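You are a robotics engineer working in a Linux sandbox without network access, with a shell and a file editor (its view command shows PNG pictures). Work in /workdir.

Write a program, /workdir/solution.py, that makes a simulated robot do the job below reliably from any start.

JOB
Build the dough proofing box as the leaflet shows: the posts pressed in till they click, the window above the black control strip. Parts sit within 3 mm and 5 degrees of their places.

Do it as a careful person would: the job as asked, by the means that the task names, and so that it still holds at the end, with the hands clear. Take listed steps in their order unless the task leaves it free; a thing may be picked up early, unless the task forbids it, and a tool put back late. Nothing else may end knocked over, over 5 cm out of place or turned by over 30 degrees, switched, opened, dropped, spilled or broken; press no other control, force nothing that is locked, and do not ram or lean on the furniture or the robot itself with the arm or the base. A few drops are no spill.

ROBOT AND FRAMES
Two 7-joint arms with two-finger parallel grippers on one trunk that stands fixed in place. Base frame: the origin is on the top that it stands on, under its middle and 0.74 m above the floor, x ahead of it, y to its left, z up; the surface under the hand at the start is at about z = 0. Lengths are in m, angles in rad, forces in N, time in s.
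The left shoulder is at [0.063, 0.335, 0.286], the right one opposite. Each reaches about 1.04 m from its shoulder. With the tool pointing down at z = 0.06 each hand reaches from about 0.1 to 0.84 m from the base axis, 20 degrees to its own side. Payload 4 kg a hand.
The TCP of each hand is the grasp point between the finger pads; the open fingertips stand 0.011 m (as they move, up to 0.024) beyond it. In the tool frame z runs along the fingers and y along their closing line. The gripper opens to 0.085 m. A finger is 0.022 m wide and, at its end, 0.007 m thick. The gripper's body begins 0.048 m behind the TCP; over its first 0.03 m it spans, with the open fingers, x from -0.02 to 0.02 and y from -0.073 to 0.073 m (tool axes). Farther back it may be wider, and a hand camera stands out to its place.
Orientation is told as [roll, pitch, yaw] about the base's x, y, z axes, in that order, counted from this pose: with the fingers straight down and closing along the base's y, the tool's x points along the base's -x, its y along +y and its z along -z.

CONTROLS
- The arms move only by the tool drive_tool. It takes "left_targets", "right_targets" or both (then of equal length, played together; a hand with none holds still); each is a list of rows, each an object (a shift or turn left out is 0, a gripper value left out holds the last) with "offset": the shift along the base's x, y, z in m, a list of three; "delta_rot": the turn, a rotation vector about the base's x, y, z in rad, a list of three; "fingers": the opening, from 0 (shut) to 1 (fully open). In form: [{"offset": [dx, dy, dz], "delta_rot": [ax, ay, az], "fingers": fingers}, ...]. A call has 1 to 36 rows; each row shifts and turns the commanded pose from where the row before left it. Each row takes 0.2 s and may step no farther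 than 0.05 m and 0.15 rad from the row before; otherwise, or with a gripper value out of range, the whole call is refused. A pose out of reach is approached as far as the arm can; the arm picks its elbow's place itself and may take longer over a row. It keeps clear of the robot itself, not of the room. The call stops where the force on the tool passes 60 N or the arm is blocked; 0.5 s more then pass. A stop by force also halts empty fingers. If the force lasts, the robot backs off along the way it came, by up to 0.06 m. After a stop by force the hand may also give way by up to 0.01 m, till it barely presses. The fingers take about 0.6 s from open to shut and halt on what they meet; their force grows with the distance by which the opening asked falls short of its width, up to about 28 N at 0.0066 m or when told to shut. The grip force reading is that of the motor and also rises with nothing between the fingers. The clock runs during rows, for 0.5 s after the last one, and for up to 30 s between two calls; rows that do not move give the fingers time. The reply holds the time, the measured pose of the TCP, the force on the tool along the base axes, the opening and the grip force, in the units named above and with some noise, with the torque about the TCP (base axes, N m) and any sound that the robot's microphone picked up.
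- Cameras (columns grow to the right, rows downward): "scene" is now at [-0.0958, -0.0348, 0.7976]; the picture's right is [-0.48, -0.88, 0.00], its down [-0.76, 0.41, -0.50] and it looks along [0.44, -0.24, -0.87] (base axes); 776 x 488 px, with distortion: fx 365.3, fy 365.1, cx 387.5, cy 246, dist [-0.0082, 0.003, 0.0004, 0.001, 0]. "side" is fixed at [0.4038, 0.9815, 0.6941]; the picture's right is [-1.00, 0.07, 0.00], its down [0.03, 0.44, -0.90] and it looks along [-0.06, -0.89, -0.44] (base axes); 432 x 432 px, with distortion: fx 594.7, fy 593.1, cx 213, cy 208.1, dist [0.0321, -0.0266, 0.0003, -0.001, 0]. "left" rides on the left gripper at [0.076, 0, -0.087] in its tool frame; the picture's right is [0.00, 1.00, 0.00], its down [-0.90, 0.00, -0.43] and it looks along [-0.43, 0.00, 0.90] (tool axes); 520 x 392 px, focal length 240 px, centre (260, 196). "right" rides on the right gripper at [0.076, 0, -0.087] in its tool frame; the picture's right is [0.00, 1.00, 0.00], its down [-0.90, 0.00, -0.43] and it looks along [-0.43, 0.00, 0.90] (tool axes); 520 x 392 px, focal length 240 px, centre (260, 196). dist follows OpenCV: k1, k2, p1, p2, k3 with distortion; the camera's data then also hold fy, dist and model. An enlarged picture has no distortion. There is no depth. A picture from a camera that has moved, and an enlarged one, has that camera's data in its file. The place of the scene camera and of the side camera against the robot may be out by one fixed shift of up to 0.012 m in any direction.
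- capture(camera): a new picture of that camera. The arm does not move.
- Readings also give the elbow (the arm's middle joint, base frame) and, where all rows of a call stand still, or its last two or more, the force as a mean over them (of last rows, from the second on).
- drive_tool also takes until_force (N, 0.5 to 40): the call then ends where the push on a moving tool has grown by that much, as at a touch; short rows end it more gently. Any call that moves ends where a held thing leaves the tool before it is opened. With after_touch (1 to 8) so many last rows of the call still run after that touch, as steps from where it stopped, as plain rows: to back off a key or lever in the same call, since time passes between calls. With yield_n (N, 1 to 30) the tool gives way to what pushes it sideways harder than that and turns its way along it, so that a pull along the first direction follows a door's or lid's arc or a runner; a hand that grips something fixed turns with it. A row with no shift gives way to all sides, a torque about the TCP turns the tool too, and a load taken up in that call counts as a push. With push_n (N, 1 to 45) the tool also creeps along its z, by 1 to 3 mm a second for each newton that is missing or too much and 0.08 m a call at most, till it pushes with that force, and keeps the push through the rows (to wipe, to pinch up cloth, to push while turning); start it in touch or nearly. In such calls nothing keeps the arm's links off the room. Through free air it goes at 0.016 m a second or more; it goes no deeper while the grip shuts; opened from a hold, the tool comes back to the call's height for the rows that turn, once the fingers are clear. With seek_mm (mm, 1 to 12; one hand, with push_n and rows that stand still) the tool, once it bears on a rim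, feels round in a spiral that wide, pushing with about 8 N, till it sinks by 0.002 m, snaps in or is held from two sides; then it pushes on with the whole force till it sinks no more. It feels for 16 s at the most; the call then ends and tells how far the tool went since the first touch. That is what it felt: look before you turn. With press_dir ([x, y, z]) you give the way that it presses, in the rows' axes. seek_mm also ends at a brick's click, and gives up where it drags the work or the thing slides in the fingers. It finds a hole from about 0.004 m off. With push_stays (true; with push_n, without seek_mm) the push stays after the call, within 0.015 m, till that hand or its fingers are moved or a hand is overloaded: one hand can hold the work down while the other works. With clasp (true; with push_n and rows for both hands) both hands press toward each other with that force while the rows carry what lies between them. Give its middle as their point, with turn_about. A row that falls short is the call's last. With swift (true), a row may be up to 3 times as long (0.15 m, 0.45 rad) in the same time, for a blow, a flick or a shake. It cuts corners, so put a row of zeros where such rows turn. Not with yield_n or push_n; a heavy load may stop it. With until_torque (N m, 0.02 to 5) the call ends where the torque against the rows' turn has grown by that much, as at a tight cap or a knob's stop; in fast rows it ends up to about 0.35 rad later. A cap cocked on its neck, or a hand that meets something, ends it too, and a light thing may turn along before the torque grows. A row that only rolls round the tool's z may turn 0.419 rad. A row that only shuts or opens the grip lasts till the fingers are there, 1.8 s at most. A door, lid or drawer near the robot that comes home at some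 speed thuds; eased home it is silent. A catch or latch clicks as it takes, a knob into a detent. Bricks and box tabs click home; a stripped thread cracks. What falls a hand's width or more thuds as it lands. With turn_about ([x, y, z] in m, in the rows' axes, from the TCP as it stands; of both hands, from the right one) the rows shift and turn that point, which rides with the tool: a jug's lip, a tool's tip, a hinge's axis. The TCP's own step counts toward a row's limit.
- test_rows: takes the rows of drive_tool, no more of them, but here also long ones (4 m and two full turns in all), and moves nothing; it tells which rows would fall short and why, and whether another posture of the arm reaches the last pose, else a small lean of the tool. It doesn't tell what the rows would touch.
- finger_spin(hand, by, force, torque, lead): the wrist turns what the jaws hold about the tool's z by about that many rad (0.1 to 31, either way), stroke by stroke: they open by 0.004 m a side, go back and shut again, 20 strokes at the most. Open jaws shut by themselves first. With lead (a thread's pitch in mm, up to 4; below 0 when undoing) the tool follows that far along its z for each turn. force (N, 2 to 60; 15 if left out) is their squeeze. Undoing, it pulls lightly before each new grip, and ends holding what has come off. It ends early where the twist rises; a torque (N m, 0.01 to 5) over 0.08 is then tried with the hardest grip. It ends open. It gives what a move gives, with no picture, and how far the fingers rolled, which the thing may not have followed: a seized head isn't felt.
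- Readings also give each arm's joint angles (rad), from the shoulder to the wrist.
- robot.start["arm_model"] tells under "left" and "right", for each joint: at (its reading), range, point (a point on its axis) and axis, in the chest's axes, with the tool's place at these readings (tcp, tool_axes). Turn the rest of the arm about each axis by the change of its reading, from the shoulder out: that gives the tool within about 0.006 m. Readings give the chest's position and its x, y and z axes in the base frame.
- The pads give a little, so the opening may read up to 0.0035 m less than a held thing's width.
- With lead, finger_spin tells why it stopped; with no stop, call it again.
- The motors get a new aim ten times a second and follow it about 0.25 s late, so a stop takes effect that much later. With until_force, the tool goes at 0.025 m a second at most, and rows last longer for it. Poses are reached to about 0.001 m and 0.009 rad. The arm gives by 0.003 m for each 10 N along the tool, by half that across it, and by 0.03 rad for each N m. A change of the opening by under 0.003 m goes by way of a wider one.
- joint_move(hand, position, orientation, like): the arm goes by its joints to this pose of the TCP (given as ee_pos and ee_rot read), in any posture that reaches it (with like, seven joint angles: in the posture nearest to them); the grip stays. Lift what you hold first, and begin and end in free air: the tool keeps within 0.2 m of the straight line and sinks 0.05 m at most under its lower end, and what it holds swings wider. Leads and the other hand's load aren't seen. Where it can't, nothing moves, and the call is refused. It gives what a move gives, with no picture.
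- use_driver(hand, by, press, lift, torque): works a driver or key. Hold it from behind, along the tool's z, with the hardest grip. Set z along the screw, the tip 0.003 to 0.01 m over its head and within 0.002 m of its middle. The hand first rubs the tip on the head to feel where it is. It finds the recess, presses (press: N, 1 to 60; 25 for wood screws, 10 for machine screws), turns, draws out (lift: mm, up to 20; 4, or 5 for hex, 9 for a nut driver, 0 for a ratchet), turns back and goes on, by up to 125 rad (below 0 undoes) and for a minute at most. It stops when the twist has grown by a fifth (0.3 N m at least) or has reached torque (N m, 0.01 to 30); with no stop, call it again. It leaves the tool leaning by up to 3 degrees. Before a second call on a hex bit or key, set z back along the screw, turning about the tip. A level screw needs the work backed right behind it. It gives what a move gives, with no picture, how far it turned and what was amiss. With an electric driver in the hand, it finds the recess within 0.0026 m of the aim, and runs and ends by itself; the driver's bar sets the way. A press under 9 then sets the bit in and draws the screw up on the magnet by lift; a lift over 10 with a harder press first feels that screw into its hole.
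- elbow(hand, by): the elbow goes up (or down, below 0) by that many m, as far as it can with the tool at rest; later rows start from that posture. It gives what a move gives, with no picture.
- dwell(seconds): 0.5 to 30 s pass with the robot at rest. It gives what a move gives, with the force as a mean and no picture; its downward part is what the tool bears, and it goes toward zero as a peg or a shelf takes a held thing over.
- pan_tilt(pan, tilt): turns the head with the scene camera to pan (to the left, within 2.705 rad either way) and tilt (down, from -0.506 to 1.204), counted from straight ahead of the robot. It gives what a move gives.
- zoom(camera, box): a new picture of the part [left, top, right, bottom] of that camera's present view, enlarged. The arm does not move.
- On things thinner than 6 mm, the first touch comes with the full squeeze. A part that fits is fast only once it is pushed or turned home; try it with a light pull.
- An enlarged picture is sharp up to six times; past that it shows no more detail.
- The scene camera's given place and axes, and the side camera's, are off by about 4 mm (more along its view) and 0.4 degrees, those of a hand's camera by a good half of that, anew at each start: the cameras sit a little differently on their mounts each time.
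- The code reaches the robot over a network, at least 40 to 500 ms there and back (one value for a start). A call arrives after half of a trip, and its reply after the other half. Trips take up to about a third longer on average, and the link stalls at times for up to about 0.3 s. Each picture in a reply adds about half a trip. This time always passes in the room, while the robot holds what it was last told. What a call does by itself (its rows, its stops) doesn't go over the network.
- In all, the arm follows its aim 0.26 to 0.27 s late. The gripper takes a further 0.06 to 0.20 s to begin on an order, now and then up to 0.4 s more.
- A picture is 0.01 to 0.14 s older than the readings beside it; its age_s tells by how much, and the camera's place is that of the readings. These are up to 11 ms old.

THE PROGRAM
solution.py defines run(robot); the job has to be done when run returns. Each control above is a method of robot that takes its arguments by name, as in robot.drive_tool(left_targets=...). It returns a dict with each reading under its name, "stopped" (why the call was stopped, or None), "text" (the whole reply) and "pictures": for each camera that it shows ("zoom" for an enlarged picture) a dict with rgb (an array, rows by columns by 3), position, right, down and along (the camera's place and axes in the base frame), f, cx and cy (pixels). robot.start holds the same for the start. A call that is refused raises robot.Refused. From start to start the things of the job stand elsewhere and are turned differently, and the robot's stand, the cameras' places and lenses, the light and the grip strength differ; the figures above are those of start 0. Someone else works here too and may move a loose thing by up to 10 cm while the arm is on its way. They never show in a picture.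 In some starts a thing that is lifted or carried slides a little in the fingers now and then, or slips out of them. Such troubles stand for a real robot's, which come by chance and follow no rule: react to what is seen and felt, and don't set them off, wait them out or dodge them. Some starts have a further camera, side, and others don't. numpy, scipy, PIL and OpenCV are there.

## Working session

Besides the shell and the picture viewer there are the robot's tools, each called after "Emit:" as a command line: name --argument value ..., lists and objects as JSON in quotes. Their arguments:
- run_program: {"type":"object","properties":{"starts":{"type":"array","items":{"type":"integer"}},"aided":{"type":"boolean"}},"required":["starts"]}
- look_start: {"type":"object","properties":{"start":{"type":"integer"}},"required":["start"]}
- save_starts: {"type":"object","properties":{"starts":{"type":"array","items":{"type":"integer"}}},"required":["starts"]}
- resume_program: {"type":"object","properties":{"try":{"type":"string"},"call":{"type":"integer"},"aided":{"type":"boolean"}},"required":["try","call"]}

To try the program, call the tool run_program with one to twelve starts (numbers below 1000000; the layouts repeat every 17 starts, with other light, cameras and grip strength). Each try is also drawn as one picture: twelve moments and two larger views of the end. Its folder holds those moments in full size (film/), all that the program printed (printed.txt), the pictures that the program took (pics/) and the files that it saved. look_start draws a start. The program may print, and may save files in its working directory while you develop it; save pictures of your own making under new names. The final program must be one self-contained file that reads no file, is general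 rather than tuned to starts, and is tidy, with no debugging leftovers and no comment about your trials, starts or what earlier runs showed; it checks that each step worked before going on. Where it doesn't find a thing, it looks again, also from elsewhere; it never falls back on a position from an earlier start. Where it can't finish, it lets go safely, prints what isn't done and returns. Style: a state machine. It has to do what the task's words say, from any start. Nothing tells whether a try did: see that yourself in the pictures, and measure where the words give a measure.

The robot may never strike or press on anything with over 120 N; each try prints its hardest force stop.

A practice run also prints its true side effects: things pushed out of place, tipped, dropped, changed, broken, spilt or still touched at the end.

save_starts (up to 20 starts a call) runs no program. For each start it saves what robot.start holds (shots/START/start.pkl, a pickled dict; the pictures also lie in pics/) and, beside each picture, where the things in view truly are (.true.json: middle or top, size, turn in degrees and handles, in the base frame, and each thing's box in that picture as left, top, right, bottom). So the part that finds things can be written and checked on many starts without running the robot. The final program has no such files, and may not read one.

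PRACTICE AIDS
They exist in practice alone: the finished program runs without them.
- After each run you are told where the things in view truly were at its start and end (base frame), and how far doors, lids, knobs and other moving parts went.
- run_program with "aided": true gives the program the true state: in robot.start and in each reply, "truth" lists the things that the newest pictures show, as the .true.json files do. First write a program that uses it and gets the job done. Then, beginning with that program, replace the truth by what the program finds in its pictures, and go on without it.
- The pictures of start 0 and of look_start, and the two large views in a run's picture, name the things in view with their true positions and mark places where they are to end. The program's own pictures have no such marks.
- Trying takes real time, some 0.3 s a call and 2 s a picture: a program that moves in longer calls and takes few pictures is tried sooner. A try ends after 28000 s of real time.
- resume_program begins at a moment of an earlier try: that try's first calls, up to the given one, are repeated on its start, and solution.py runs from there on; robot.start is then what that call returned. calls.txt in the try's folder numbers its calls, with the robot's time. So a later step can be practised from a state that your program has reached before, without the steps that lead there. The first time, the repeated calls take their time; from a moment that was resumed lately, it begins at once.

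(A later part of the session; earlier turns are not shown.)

Emit:
run_program --starts '[1008,1011,1015,91,92,93,94,95,96,97]' --aided true

```text
start 1008: the program ran to its end; ended at 1024 s after 451 calls; force stops 0; side effects: none; picture: runs/043_start1008/film.png
truly, at the start (base frame, m): proofer base middle [0.358, -0.016, 0.02], turned -118.0 degrees; water pan middle [0.37, -0.513, 0.008], turned -78.0 degrees; slatted rack middle [0.617, -0.327, 0.015], turned -155.0 degrees; proofer lid middle [0.335, -0.316, 0.019], turned 16.0 degrees; clear window panel middle [0.287, 0.286, 0.065], turned -90.0 degrees; short side panel middle [0.329, 0.285, 0.065], turned -90.0 degrees; short side panel middle [0.371, 0.285, 0.065], turned -90.0 degrees; long back panel middle [0.413, 0.285, 0.065], turned -90.0 degrees; corner post middle [0.491, 0.389, 0.076], turned -94.0 degrees; corner post middle [0.487, 0.335, 0.076], turned -94.0 degrees; corner post middle [0.483, 0.28, 0.076], turned -94.0 degrees; corner post middle [0.479, 0.225, 0.076], turned -94.0 degrees; post stand middle [0.485, 0.307, 0.013], turned -94.0 degrees; leaflet middle [0.642, -0.012, 0.133], turned -90.0 degrees; panel stand middle [0.35, 0.285, 0.015], turned -90.0 degrees; crank knob middle [0.469, 0.45, 0.021], turned 90.0 degrees
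truly, at the end (base frame, m): proofer base middle [0.358, -0.016, 0.02], turned -118.0 degrees; water pan middle [0.358, -0.016, 0.042], turned -117.0 degrees; slatted rack middle [0.358, -0.015, 0.049], turned -118.0 degrees; proofer lid middle [0.359, -0.017, 0.16], turned 62.0 degrees; clear window panel middle [0.296, 0.018, 0.091], turned -118.0 degrees; short side panel middle [0.313, -0.1, 0.091], turned -28.0 degrees; short side panel middle [0.401, 0.068, 0.091], turned -28.0 degrees; long back panel middle [0.42, -0.049, 0.091], turned 62.0 degrees; corner post middle [0.252, -0.067, 0.082], turned 152.0 degrees; corner post middle [0.376, -0.132, 0.082], turned 152.0 degrees; corner post middle [0.34, 0.101, 0.082], turned -28.0 degrees; corner post middle [0.464, 0.036, 0.082], turned -28.0 degrees; cone burr middle [0.269, 0.63, 0.012], turned -90.0 degrees; grind spacer middle [0.269, 0.705, 0.005], turned -90.0 degrees; ring burr middle [0.279, 0.54, 0.01], turned -90.0 degrees; bearing bush middle [0.359, 0.685, 0.016], turned -90.0 degrees
Trouble: the post 1 has left the fingers
Trouble: the back panel has left the fingers
The proofing box is built.

start 1011: the program ran to its end; ended at 805 s after 439 calls; force stops 0; side effects: none; picture: runs/043_start1011/film.png
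truly, at the start (base frame, m): proofer base middle [0.222, -0.029, 0.02], turned -8.0 degrees; water pan middle [0.305, -0.565, 0.008], turned -7.0 degrees; slatted rack middle [0.561, -0.342, 0.015], turned 146.0 degrees; proofer lid middle [0.272, -0.334, 0.019], turned -168.0 degrees; clear window panel middle [0.213, 0.288, 0.065], turned -123.0 degrees; short side panel middle [0.248, 0.264, 0.065], turned -123.0 degrees; short side panel middle [0.283, 0.241, 0.065], turned -123.0 degrees; long back panel middle [0.318, 0.218, 0.065], turned -123.0 degrees; corner post middle [0.451, 0.305, 0.076], turned -95.0 degrees; corner post middle [0.445, 0.25, 0.076], turned -95.0 degrees; corner post middle [0.44, 0.195, 0.076], turned -95.0 degrees; corner post middle [0.435, 0.141, 0.076], turned -95.0 degrees; post stand middle [0.443, 0.223, 0.013], turned -95.0 degrees; crank knob middle [0.469, 0.45, 0.021], turned 90.0 degrees; spindle middle [0.479, 0.545, 0.085], turned -90.0 degrees; leaflet middle [0.627, 0.019, 0.133], turned -90.0 degrees
truly, at the end (base frame, m): proofer base middle [0.222, -0.029, 0.02], turned -8.0 degrees; water pan middle [0.222, -0.029, 0.042], turned -8.0 degrees; slatted rack middle [0.222, -0.03, 0.049], turned 172.0 degrees; proofer lid middle [0.223, -0.031, 0.16], turned 172.0 degrees; clear window panel middle [0.211, -0.099, 0.091], turned 172.0 degrees; short side panel middle [0.128, -0.017, 0.091], turned -98.0 degrees; short side panel middle [0.316, -0.042, 0.091], turned -98.0 degrees; long back panel middle [0.231, 0.04, 0.091], turned 172.0 degrees; corner post middle [0.118, -0.086, 0.082], turned 82.0 degrees; corner post middle [0.306, -0.112, 0.082], turned -98.0 degrees; corner post middle [0.325, 0.027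, 0.082], turned -98.0 degrees; corner post middle [0.137, 0.053, 0.082], turned -7.0 degrees; cone burr middle [0.269, 0.63, 0.012], turned -90.0 degrees; grind spacer middle [0.269, 0.705, 0.005], turned -90.0 degrees; ring burr middle [0.279, 0.54, 0.01], turned -90.0 degrees; bearing bush middle [0.359, 0.685, 0.016], turned -90.0 degrees
Trouble: the rack has left the fingers
Trouble: the post 1 has left the fingers
The proofing box is built.

start 1015: the program ran to its end; ended at 1033 s after 449 calls; force stops 0; side effects: none; picture: runs/043_start1015/film.png
truly, at the start (base frame, m): proofer base middle [0.231, -0.518, 0.02], turned 141.0 degrees; water pan middle [0.312, -1.044, 0.008], turned -88.0 degrees; slatted rack middle [0.557, -0.856, 0.015], turned -78.0 degrees; proofer lid middle [0.24, -0.823, 0.019], turned -161.0 degrees; clear window panel middle [0.21, -0.216, 0.065], turned -107.0 degrees; short side panel middle [0.25, -0.228, 0.065], turned -107.0 degrees; short side panel middle [0.29, -0.241, 0.065], turned -107.0 degrees; long back panel middle [0.331, -0.253, 0.065], turned -107.0 degrees; corner post middle [0.46, -0.198, 0.076], turned -89.0 degrees; corner post middle [0.461, -0.253, 0.076], turned -89.0 degrees; corner post middle [0.462, -0.308, 0.076], turned -89.0 degrees; corner post middle [0.463, -0.363, 0.076], turned -89.0 degrees; leaflet middle [0.631, -0.532, 0.133], turned -94.0 degrees; spindle middle [0.479, 0.045, 0.085], turned -90.0 degrees; crank knob middle [0.469, -0.05, 0.021], turned 90.0 degrees; spindle stand middle [0.479, 0.045, 0.013], turned 90.0 degrees
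truly, at the end (base frame, m): proofer base middle [0.231, -0.518, 0.02], turned 142.0 degrees; water pan middle [0.23, -0.518, 0.042], turned 141.0 degrees; slatted rack middle [0.231, -0.518, 0.049], turned 142.0 degrees; proofer lid middle [0.23, -0.519, 0.16], turned 142.0 degrees; clear window panel middle [0.273, -0.462, 0.091], turned 142.0 degrees; short side panel middle [0.156, -0.458, 0.091], turned 52.0 degrees; short side panel middle [0.305, -0.576, 0.091], turned 52.0 degrees; long back panel middle [0.187, -0.572, 0.091], turned 141.0 degrees; corner post middle [0.2, -0.404, 0.082], turned -38.0 degrees; corner post middle [0.113, -0.514, 0.082], turned 142.0 degrees; corner post middle [0.262, -0.632, 0.082], turned 142.0 degrees; corner post middle [0.349, -0.522, 0.082], turned -39.0 degrees; flour pan middle [0.304, 0.595, 0.013], turned -90.0 degrees
Trouble: the rack has left the fingers
Trouble: the post 2 has left the fingers
The proofing box is built.

start 91: the program ran to its end; ended at 1273 s after 591 calls; force stops 0; side effects: none; picture: runs/043_start91/film.png
truly, at the start (base frame, m): proofer base middle [0.233, 0.0, 0.02], turned 180.0 degrees; water pan middle [0.271, -0.477, 0.008], turned -63.0 degrees; slatted rack middle [0.441, -0.384, 0.015], turned 85.0 degrees; proofer lid middle [0.253, -0.29, 0.019], turned -92.0 degrees; clear window panel middle [0.199, 0.279, 0.065], turned -51.0 degrees; short side panel middle [0.232, 0.305, 0.065], turned -51.0 degrees; short side panel middle [0.265, 0.332, 0.065], turned -51.0 degrees; long back panel middle [0.297, 0.358, 0.065], turned -51.0 degrees; corner post middle [0.431, 0.371, 0.076], turned -92.0 degrees; corner post middle [0.429, 0.316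, 0.076], turned -92.0 degrees; corner post middle [0.427, 0.261, 0.076], turned -92.0 degrees; corner post middle [0.424, 0.206, 0.076], turned -92.0 degrees; crank knob middle [0.419, 0.5, 0.021], turned 90.0 degrees; post stand middle [0.428, 0.288, 0.013], turned -92.0 degrees; spindle middle [0.429, 0.595, 0.085], turned -90.0 degrees; leaflet middle [0.593, -0.045, 0.133], turned -90.0 degrees
truly, at the end (base frame, m): proofer base middle [0.233, 0.0, 0.02], turned 180.0 degrees; water pan middle [0.232, 0.0, 0.042], turned 180.0 degrees; slatted rack middle [0.233, 0.0, 0.049], turned 179.0 degrees; proofer lid middle [0.253, -0.29, 0.019], turned -92.0 degrees; clear window panel middle [0.199, 0.279, 0.065], turned -51.0 degrees; short side panel middle [0.232, 0.305, 0.065], turned -51.0 degrees; short side panel middle [0.265, 0.332, 0.065], turned -51.0 degrees; long back panel middle [0.297, 0.358, 0.065], turned -51.0 degrees; corner post middle [0.238, -0.116, 0.01], turned 81.0 degrees; corner post middle [0.138, 0.071, 0.082], turned 180.0 degrees; corner post middle [0.327, -0.071, 0.082], turned -91.0 degrees; corner post middle [0.328, 0.069, 0.082], turned -91.0 degrees; cone burr middle [0.219, 0.68, 0.012], turned -90.0 degrees; ring burr middle [0.229, 0.59, 0.01], turned -90.0 degrees; feed worm middle [0.229, 0.51, 0.016], turned -90.0 degrees; bearing bush middle [0.309, 0.735, 0.016], turned -90.0 degrees
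Trouble: the rack has left the fingers
Trouble: the post 4 has left the fingers
Trouble: the left arm has no clear way
Trouble: the left arm has no clear way
Trouble: the left arm has no clear way
Trouble: the left arm has no clear way
Trouble: the left arm has no clear way
Trouble: the left arm has no clear way
Trouble: too many tries with the post 4
Not done: post 4, back panel, side panel 1, side panel 2, window, lid

start 92: the program ran to its end; ended at 887 s after 447 calls; force stops 0; side effects: none; picture: runs/043_start92/film.png
truly, at the start (base frame, m): proofer base middle [0.241, 0.046, 0.02], turned -27.0 degrees; water pan middle [0.272, -0.383, 0.008], turned 11.0 degrees; slatted rack middle [0.573, -0.339, 0.015], turned 168.0 degrees; proofer lid middle [0.248, -0.224, 0.019], turned 172.0 degrees; clear window panel middle [0.237, 0.337, 0.065], turned -121.0 degrees; short side panel middle [0.273, 0.315, 0.065], turned -121.0 degrees; short side panel middle [0.309, 0.294, 0.065], turned -121.0 degrees; long back panel middle [0.345, 0.272, 0.065], turned -121.0 degrees; corner post middle [0.519, 0.424, 0.076], turned -89.0 degrees; corner post middle [0.519, 0.369, 0.076], turned -89.0 degrees; corner post middle [0.52, 0.314, 0.076], turned -89.0 degrees; corner post middle [0.521, 0.259, 0.076], turned -89.0 degrees; spindle middle [0.479, 0.595, 0.085], turned -90.0 degrees; leaflet middle [0.585, -0.012, 0.133], turned -82.0 degrees; crank knob middle [0.469, 0.5, 0.021], turned 90.0 degrees; spindle cap middle [0.369, 0.52, 0.009], turned 90.0 degrees
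truly, at the end (base frame, m): proofer base middle [0.24, 0.046, 0.02], turned -27.0 degrees; water pan middle [0.241, 0.046, 0.042], turned 153.0 degrees; slatted rack middle [0.24, 0.046, 0.049], turned -27.0 degrees; proofer lid middle [0.241, 0.044, 0.16], turned 153.0 degrees; clear window panel middle [0.21, -0.017, 0.091], turned -27.0 degrees; short side panel middle [0.325, 0.003, 0.091], turned -117.0 degrees; short side panel middle [0.156, 0.089, 0.091], turned 63.0 degrees; long back panel middle [0.271, 0.108, 0.091], turned 153.0 degrees; corner post middle [0.124, 0.026, 0.082], turned 153.0 degrees; corner post middle [0.187, 0.151, 0.082], turned 153.0 degrees; corner post middle [0.293, -0.06, 0.082], turned -27.0 degrees; corner post middle [0.357, 0.065, 0.082], turned 63.0 degrees; cone burr middle [0.269, 0.68, 0.012], turned -90.0 degrees; ring burr middle [0.279, 0.59, 0.01], turned -90.0 degrees; feed worm middle [0.279, 0.51, 0.016], turned -90.0 degrees; bearing bush middle [0.359, 0.735, 0.016], turned -90.0 degrees
Trouble: the post 1 has left the fingers
Trouble: the lid has left the fingers
The proofing box is built.

start 93: the program ran to its end; ended at 1030 s after 524 calls; force stops 0; side effects: none; picture: runs/043_start93/film.png
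truly, at the start (base frame, m): proofer base middle [0.222, -0.029, 0.02], turned -8.0 degrees; water pan middle [0.305, -0.565, 0.008], turned -7.0 degrees; slatted rack middle [0.561, -0.342, 0.015], turned 146.0 degrees; proofer lid middle [0.272, -0.334, 0.019], turned -168.0 degrees; clear window panel middle [0.213, 0.288, 0.065], turned -123.0 degrees; short side panel middle [0.248, 0.264, 0.065], turned -123.0 degrees; short side panel middle [0.283, 0.241, 0.065], turned -123.0 degrees; long back panel middle [0.318, 0.218, 0.065], turned -123.0 degrees; corner post middle [0.451, 0.305, 0.076], turned -95.0 degrees; corner post middle [0.445, 0.25, 0.076], turned -95.0 degrees; corner post middle [0.44, 0.195, 0.076], turned -95.0 degrees; corner post middle [0.435, 0.141, 0.076], turned -95.0 degrees; post stand middle [0.443, 0.223, 0.013], turned -95.0 degrees; leaflet middle [0.627, 0.019, 0.133], turned -90.0 degrees; panel stand middle [0.265, 0.253, 0.015], turned -123.0 degrees; crank knob middle [0.469, 0.45, 0.021], turned 90.0 degrees
truly, at the end (base frame, m): proofer base middle [0.222, -0.029, 0.02], turned -8.0 degrees; water pan middle [0.222, -0.029, 0.042], turned -8.0 degrees; slatted rack middle [0.221, -0.029, 0.049], turned 172.0 degrees; proofer lid middle [0.221, -0.029, 0.16], turned 172.0 degrees; clear window panel middle [0.211, -0.098, 0.091], turned 172.0 degrees; short side panel middle [0.127, -0.016, 0.091], turned -98.0 degrees; short side panel middle [0.315, -0.043, 0.091], turned -98.0 degrees; long back panel middle [0.232, 0.04, 0.091], turned 172.0 degrees; corner post middle [0.118, -0.086, 0.082], turned 82.0 degrees; corner post middle [0.306, -0.112, 0.082], turned -98.0 degrees; corner post middle [0.137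, 0.053, 0.082], turned -97.0 degrees; corner post middle [0.326, 0.027, 0.082], turned -98.0 degrees; cone burr middle [0.269, 0.63, 0.012], turned -90.0 degrees; grind spacer middle [0.269, 0.705, 0.005], turned -90.0 degrees; ring burr middle [0.279, 0.54, 0.01], turned -90.0 degrees; bearing bush middle [0.359, 0.685, 0.016], turned -90.0 degrees
Trouble: the post 2 has left the fingers
Trouble: the side panel 1 has left the fingers
The proofing box is built.

start 94: the program ran to its end; ended at 898 s after 435 calls; force stops 0; side effects: none; picture: runs/043_start94/film.png
truly, at the start (base frame, m): proofer base middle [0.382, -0.241, 0.02], turned -88.0 degrees; water pan middle [0.411, -0.71, 0.008], turned -6.0 degrees; slatted rack middle [0.491, -0.558, 0.015], turned 2.0 degrees; proofer lid middle [0.218, -0.542, 0.019], turned 1.0 degrees; clear window panel middle [0.245, 0.082, 0.065], turned -89.0 degrees; short side panel middle [0.287, 0.082, 0.065], turned -89.0 degrees; short side panel middle [0.329, 0.083, 0.065], turned -89.0 degrees; long back panel middle [0.371, 0.083, 0.065], turned -89.0 degrees; corner post middle [0.475, 0.186, 0.076], turned -93.0 degrees; corner post middle [0.472, 0.131, 0.076], turned -93.0 degrees; corner post middle [0.468, 0.076, 0.076], turned -93.0 degrees; corner post middle [0.465, 0.021, 0.076], turned -93.0 degrees; leaflet middle [0.631, -0.203, 0.133], turned -90.0 degrees; post stand middle [0.47, 0.103, 0.013], turned -93.0 degrees; panel stand middle [0.308, 0.082, 0.015], turned -89.0 degrees; crank knob middle [0.469, 0.25, 0.021], turned 90.0 degrees
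truly, at the end (base frame, m): proofer base middle [0.382, -0.241, 0.02], turned -88.0 degrees; water pan middle [0.382, -0.242, 0.042], turned 92.0 degrees; slatted rack middle [0.381, -0.242, 0.049], turned 92.0 degrees; proofer lid middle [0.382, -0.242, 0.16], turned 92.0 degrees; clear window panel middle [0.312, -0.244, 0.091], turned -88.0 degrees; short side panel middle [0.384, -0.337, 0.091], turned -178.0 degrees; short side panel middle [0.379, -0.146, 0.091], turned 2.0 degrees; long back panel middle [0.452, -0.24, 0.091], turned -88.0 degrees; corner post middle [0.309, -0.149, 0.082], turned -178.0 degrees; corner post middle [0.449, -0.144, 0.082], turned -179.0 degrees; corner post middle [0.315, -0.339, 0.082], turned -178.0 degrees; corner post middle [0.455, -0.334, 0.082], turned -179.0 degrees; grind spacer middle [0.269, 0.505, 0.005], turned -90.0 degrees; cone burr middle [0.269, 0.43, 0.012], turned -90.0 degrees; bearing bush middle [0.359, 0.485, 0.016], turned -90.0 degrees
Trouble: the post 1 has left the fingers
Trouble: the side panel 1 has left the fingers
The proofing box is built.

start 95: the program ran to its end; ended at 1022 s after 499 calls; force stops 0; side effects: none; picture: runs/043_start95/film.png
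truly, at the start (base frame, m): proofer base middle [0.341, -0.348, 0.02], turned 16.0 degrees; water pan middle [0.336, -0.829, 0.008], turned 162.0 degrees; slatted rack middle [0.567, -0.703, 0.015], turned -1.0 degrees; proofer lid middle [0.163, -0.643, 0.019], turned 158.0 degrees; clear window panel middle [0.179, -0.062, 0.065], turned -103.0 degrees; short side panel middle [0.219, -0.071, 0.065], turned -103.0 degrees; short side panel middle [0.26, -0.08, 0.065], turned -103.0 degrees; long back panel middle [0.301, -0.09, 0.065], turned -103.0 degrees; corner post middle [0.412, 0.029, 0.076], turned -74.0 degrees; corner post middle [0.427, -0.024, 0.076], turned -74.0 degrees; corner post middle [0.442, -0.077, 0.076], turned -74.0 degrees; corner post middle [0.457, -0.13, 0.076], turned -74.0 degrees; post stand middle [0.434, -0.051, 0.013], turned -74.0 degrees; leaflet middle [0.612, -0.215, 0.133], turned -89.0 degrees; crank knob middle [0.469, 0.15, 0.021], turned 90.0 degrees; spindle middle [0.479, 0.245, 0.085], turned -90.0 degrees
truly, at the end (base frame, m): proofer base middle [0.34, -0.348, 0.02], turned 16.0 degrees; water pan middle [0.34, -0.348, 0.042], turned -164.0 degrees; slatted rack middle [0.34, -0.348, 0.049], turned 16.0 degrees; proofer lid middle [0.341, -0.348, 0.16], turned -164.0 degrees; clear window panel middle [0.358, -0.416, 0.091], turned -164.0 degrees; short side panel middle [0.249, -0.373, 0.091], turned 106.0 degrees; short side panel middle [0.432, -0.323, 0.091], turned -74.0 degrees; long back panel middle [0.321, -0.28, 0.091], turned -164.0 degrees; corner post middle [0.268, -0.441, 0.082], turned -165.0 degrees; corner post middle [0.23, -0.306, 0.082], turned 106.0 degrees; corner post middle [0.451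, -0.39, 0.082], turned -165.0 degrees; corner post middle [0.413, -0.255, 0.082], turned -164.0 degrees; mill foot middle [0.349, 0.58, 0.075], turned -90.0 degrees
Trouble: the post 3 has left the fingers
Trouble: the side panel 1 has left the fingers
The proofing box is built.

start 96: the program ran to its end; ended at 861 s after 439 calls; force stops 0; side effects: none; picture: runs/043_start96/film.png
truly, at the start (base frame, m): proofer base middle [0.277, -0.245, 0.02], turned -152.0 degrees; water pan middle [0.264, -0.709, 0.008], turned 34.0 degrees; slatted rack middle [0.571, -0.626, 0.015], turned -111.0 degrees; proofer lid middle [0.217, -0.505, 0.019], turned -178.0 degrees; clear window panel middle [0.258, 0.096, 0.065], turned -121.0 degrees; short side panel middle [0.294, 0.075, 0.065], turned -121.0 degrees; short side panel middle [0.33, 0.053, 0.065], turned -121.0 degrees; long back panel middle [0.366, 0.032, 0.065], turned -121.0 degrees; corner post middle [0.484, 0.106, 0.076], turned -86.0 degrees; corner post middle [0.488, 0.051, 0.076], turned -86.0 degrees; corner post middle [0.492, -0.004, 0.076], turned -86.0 degrees; corner post middle [0.496, -0.059, 0.076], turned -86.0 degrees; post stand middle [0.49, 0.024, 0.013], turned -86.0 degrees; leaflet middle [0.653, -0.219, 0.133], turned -90.0 degrees; panel stand middle [0.312, 0.064, 0.015], turned -121.0 degrees; crank knob middle [0.469, 0.25, 0.021], turned 90.0 degrees
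truly, at the end (base frame, m): proofer base middle [0.277, -0.245, 0.02], turned -152.0 degrees; water pan middle [0.276, -0.246, 0.042], turned -152.0 degrees; slatted rack middle [0.277, -0.245, 0.049], turned 28.0 degrees; proofer lid middle [0.276, -0.246, 0.16], turned -152.0 degrees; clear window panel middle [0.245, -0.183, 0.091], turned -152.0 degrees; short side panel middle [0.193, -0.29, 0.091], turned -62.0 degrees; short side panel middle [0.361, -0.2, 0.091], turned 118.0 degrees; long back panel middle [0.309, -0.307, 0.091], turned -152.0 degrees; corner post middle [0.226, -0.351, 0.082], turned -62.0 degrees; corner post middle [0.16, -0.228, 0.082], turned 28.0 degrees; corner post middle [0.328, -0.139, 0.082], turned -152.0 degrees; corner post middle [0.394, -0.263, 0.082], turned -152.0 degrees; mill foot middle [0.349, 0.68, 0.075], turned -90.0 degrees; grind spacer middle [0.269, 0.505, 0.005], turned -90.0 degrees; cone burr middle [0.269, 0.43, 0.012], turned -90.0 degrees; bearing bush middle [0.359, 0.485, 0.016], turned -90.0 degrees
Trouble: the post 1 has left the fingers
Trouble: the lid has left the fingers
The proofing box is built.

start 97: the program ran to its end; ended at 1026 s after 501 calls; force stops 0; side effects: none; picture: runs/043_start97/film.png
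truly, at the start (base frame, m): proofer base middle [0.231, -0.518, 0.02], turned 142.0 degrees; water pan middle [0.312, -1.044, 0.008], turned -88.0 degrees; slatted rack middle [0.557, -0.856, 0.015], turned -78.0 degrees; proofer lid middle [0.24, -0.823, 0.019], turned -161.0 degrees; clear window panel middle [0.21, -0.216, 0.065], turned -107.0 degrees; short side panel middle [0.25, -0.228, 0.065], turned -107.0 degrees; short side panel middle [0.29, -0.241, 0.065], turned -107.0 degrees; long back panel middle [0.331, -0.253, 0.065], turned -107.0 degrees; corner post middle [0.461, -0.198, 0.076], turned -89.0 degrees; corner post middle [0.461, -0.253, 0.076], turned -89.0 degrees; corner post middle [0.462, -0.308, 0.076], turned -89.0 degrees; corner post middle [0.463, -0.363, 0.076], turned -89.0 degrees; spindle middle [0.479, 0.045, 0.085], turned -90.0 degrees; crank knob middle [0.469, -0.05, 0.021], turned 90.0 degrees; spindle stand middle [0.479, 0.045, 0.013], turned 90.0 degrees; spindle cap middle [0.369, -0.03, 0.009], turned 90.0 degrees
truly, at the end (base frame, m): proofer base middle [0.231, -0.518, 0.02], turned 141.0 degrees; slatted rack middle [0.231, -0.519, 0.049], turned 141.0 degrees; proofer lid middle [0.231, -0.519, 0.16], turned 142.0 degrees; clear window panel middle [0.275, -0.462, 0.091], turned 141.0 degrees; short side panel middle [0.157, -0.459, 0.091], turned 51.0 degrees; short side panel middle [0.306, -0.577, 0.091], turned 51.0 degrees; long back panel middle [0.188, -0.572, 0.091], turned -39.0 degrees; corner post middle [0.201, -0.404, 0.082], turned -38.0 degrees; corner post middle [0.113, -0.513, 0.082], turned 142.0 degrees; corner post middle [0.262, -0.632, 0.082], turned -129.0 degrees; corner post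 middle [0.349, -0.522, 0.082], turned -39.0 degrees
Trouble: the pan has left the fingers
Trouble: the post 2 has left the fingers
Trouble: the back panel has left the fingers
The proofing box is built.
```

```bash
cd /workdir && bash tmp/sm2.sh 043; grep -n "LOST" runs/043_start91/log.txt
```

```text
== 043_start1008
inj 
 LOST post 1#105 locate106 [F 0.36 -0.01 0.054 e229] [T 0.48 0.18 0.068 e1] Fetc-l0 inspect161 PLACED inj inj 
 LOST back panel#266 locate267 [T 0.48 0.21 0.040 e1] Scoo-l11 inspect306 PLACED
== 043_start1011
inj 
 LOST rack#80 locate81 [T 0.54 -0.29 0.014 e1] Fetc-r1 PLACED inj 
 LOST post 1#152 locate153 [T 0.37 0.12 0.009 e2] Fetc-r17 inspect195 PLACED inj
== 043_start1015
inj 
 LOST rack#86 locate87 [T 0.34 -0.64 0.033 e4] Fetc-r2 inspect126 PLACED inj inj 
 LOST post 2#192 locate193 [T 0.46 -0.31 0.076 e1] Fetc-r0 inspect230 PLACED
== 043_start91
inj 
 LOST rack#80 locate81 [T 0.44 -0.38 0.014 e1] Fetc-r1 PLACED inj inj 
 LOST post 4#227 locate228 [T 0.24 -0.12 0.009 e1] Fetc-r9 locate265 [T 0.24 -0.12 0.009 e1] Fetc-l10 {left arm has no clear} recover297 locate300 [T 0.24 -0.12 0.009 e1] Fetc-l12 {left arm has no clear} recover335 locate338 [T 0.24 -0.12 0.009 e1] Fetc-l13 {left arm has no clear} recover373 locate376 [T 0.24 -0.12 0.009 e1] Fetc-r13 locate412 [T 0.24 -0.12 0.009 e1] Fetc-l14 {left arm has no clear} recover444 locate447 [T 0.24 -0.12 0.009 e1] Fetc-r15 locate486 [T 0.24 -0.12 0.009 e1] Fetc-l16 {left arm has no clear} recover518 locate521 [T 0.24 -0.12 0.009 e1] Fetc-l17 {left arm has no clear} recover554 locate557 [T 0.24 -0.12 0.009 e1] {many tries with the post} give_up589 
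 Not done: post 4, back panel, side panel 1, side panel 2, window, lid
== 043_start92
inj 
 LOST post 1#115 locate116 [T 0.39 0.20 0.009 e1] Fetc-l18 inspect153 PLACED inj inj 
 LOST lid#385 locate386 [T 0.28 -0.20 0.019 e1] Fetc-l1 PLACED
== 043_start93
inj 
 LOST post 2#128 locate129 [T 0.42 -0.14 0.009 e1] Fetc-r12 inspect167 PLACED inj inj 
 LOST side panel 1#285 locate286 [T 0.34 0.19 0.024 e1] Scoo-r19 inspect329 r1 PLACED locate369 [T 0.31 -0.05 0.092 e4] inspect407
== 043_start94
inj 
 LOST post 1#107 locate108 [T 0.46 -0.32 0.102 e1] Fetc-r0 inspect145 PLACED inj inj 
 LOST side panel 1#274 locate275 [T 0.33 0.09 0.065 e1] Fetc-l0 inspect315 PLACED
== 043_start95
inj inj 
 LOST post 3#157 locate158 [T 0.46 -0.27 0.009 e3] Fetc-r28 Meet-l4 hand_ov195 inspect208 PLACED inj 
 LOST side panel 1#297 locate298 [T 0.34 -0.12 0.019 e1] Scoo-r18 locate331 [T 0.34 -0.12 0.019 e0] Scoo-l28 Meet-r5 hand_ov371 inspect384 PLACED
== 043_start96
inj 
 LOST post 1#110 locate111 [T 0.40 -0.05 0.009 e1] Fetc-r16 inspect148 PLACED inj inj 
 LOST lid#382 locate383 [T 0.22 -0.51 0.019 e0] Fetc-r1 PLACED
== 043_start97

 LOST pan#61 locate62 [T 0.33 -0.87 0.020 e0] Fetc-r1 inspect101 PLACED inj 
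 LOST post 2#178 locate179 [T 0.46 -0.32 0.094 e1] Fetc-r0 inspect216 PLACED inj inj 
 LOST back panel#296 locate297 [T 0.23 -0.55 0.066 e0] Scoo-r11 inspect337 PLACED r
92:#80 t=173 real=254 LOST rack
265:#227 t=468 real=722 LOST post 4
```

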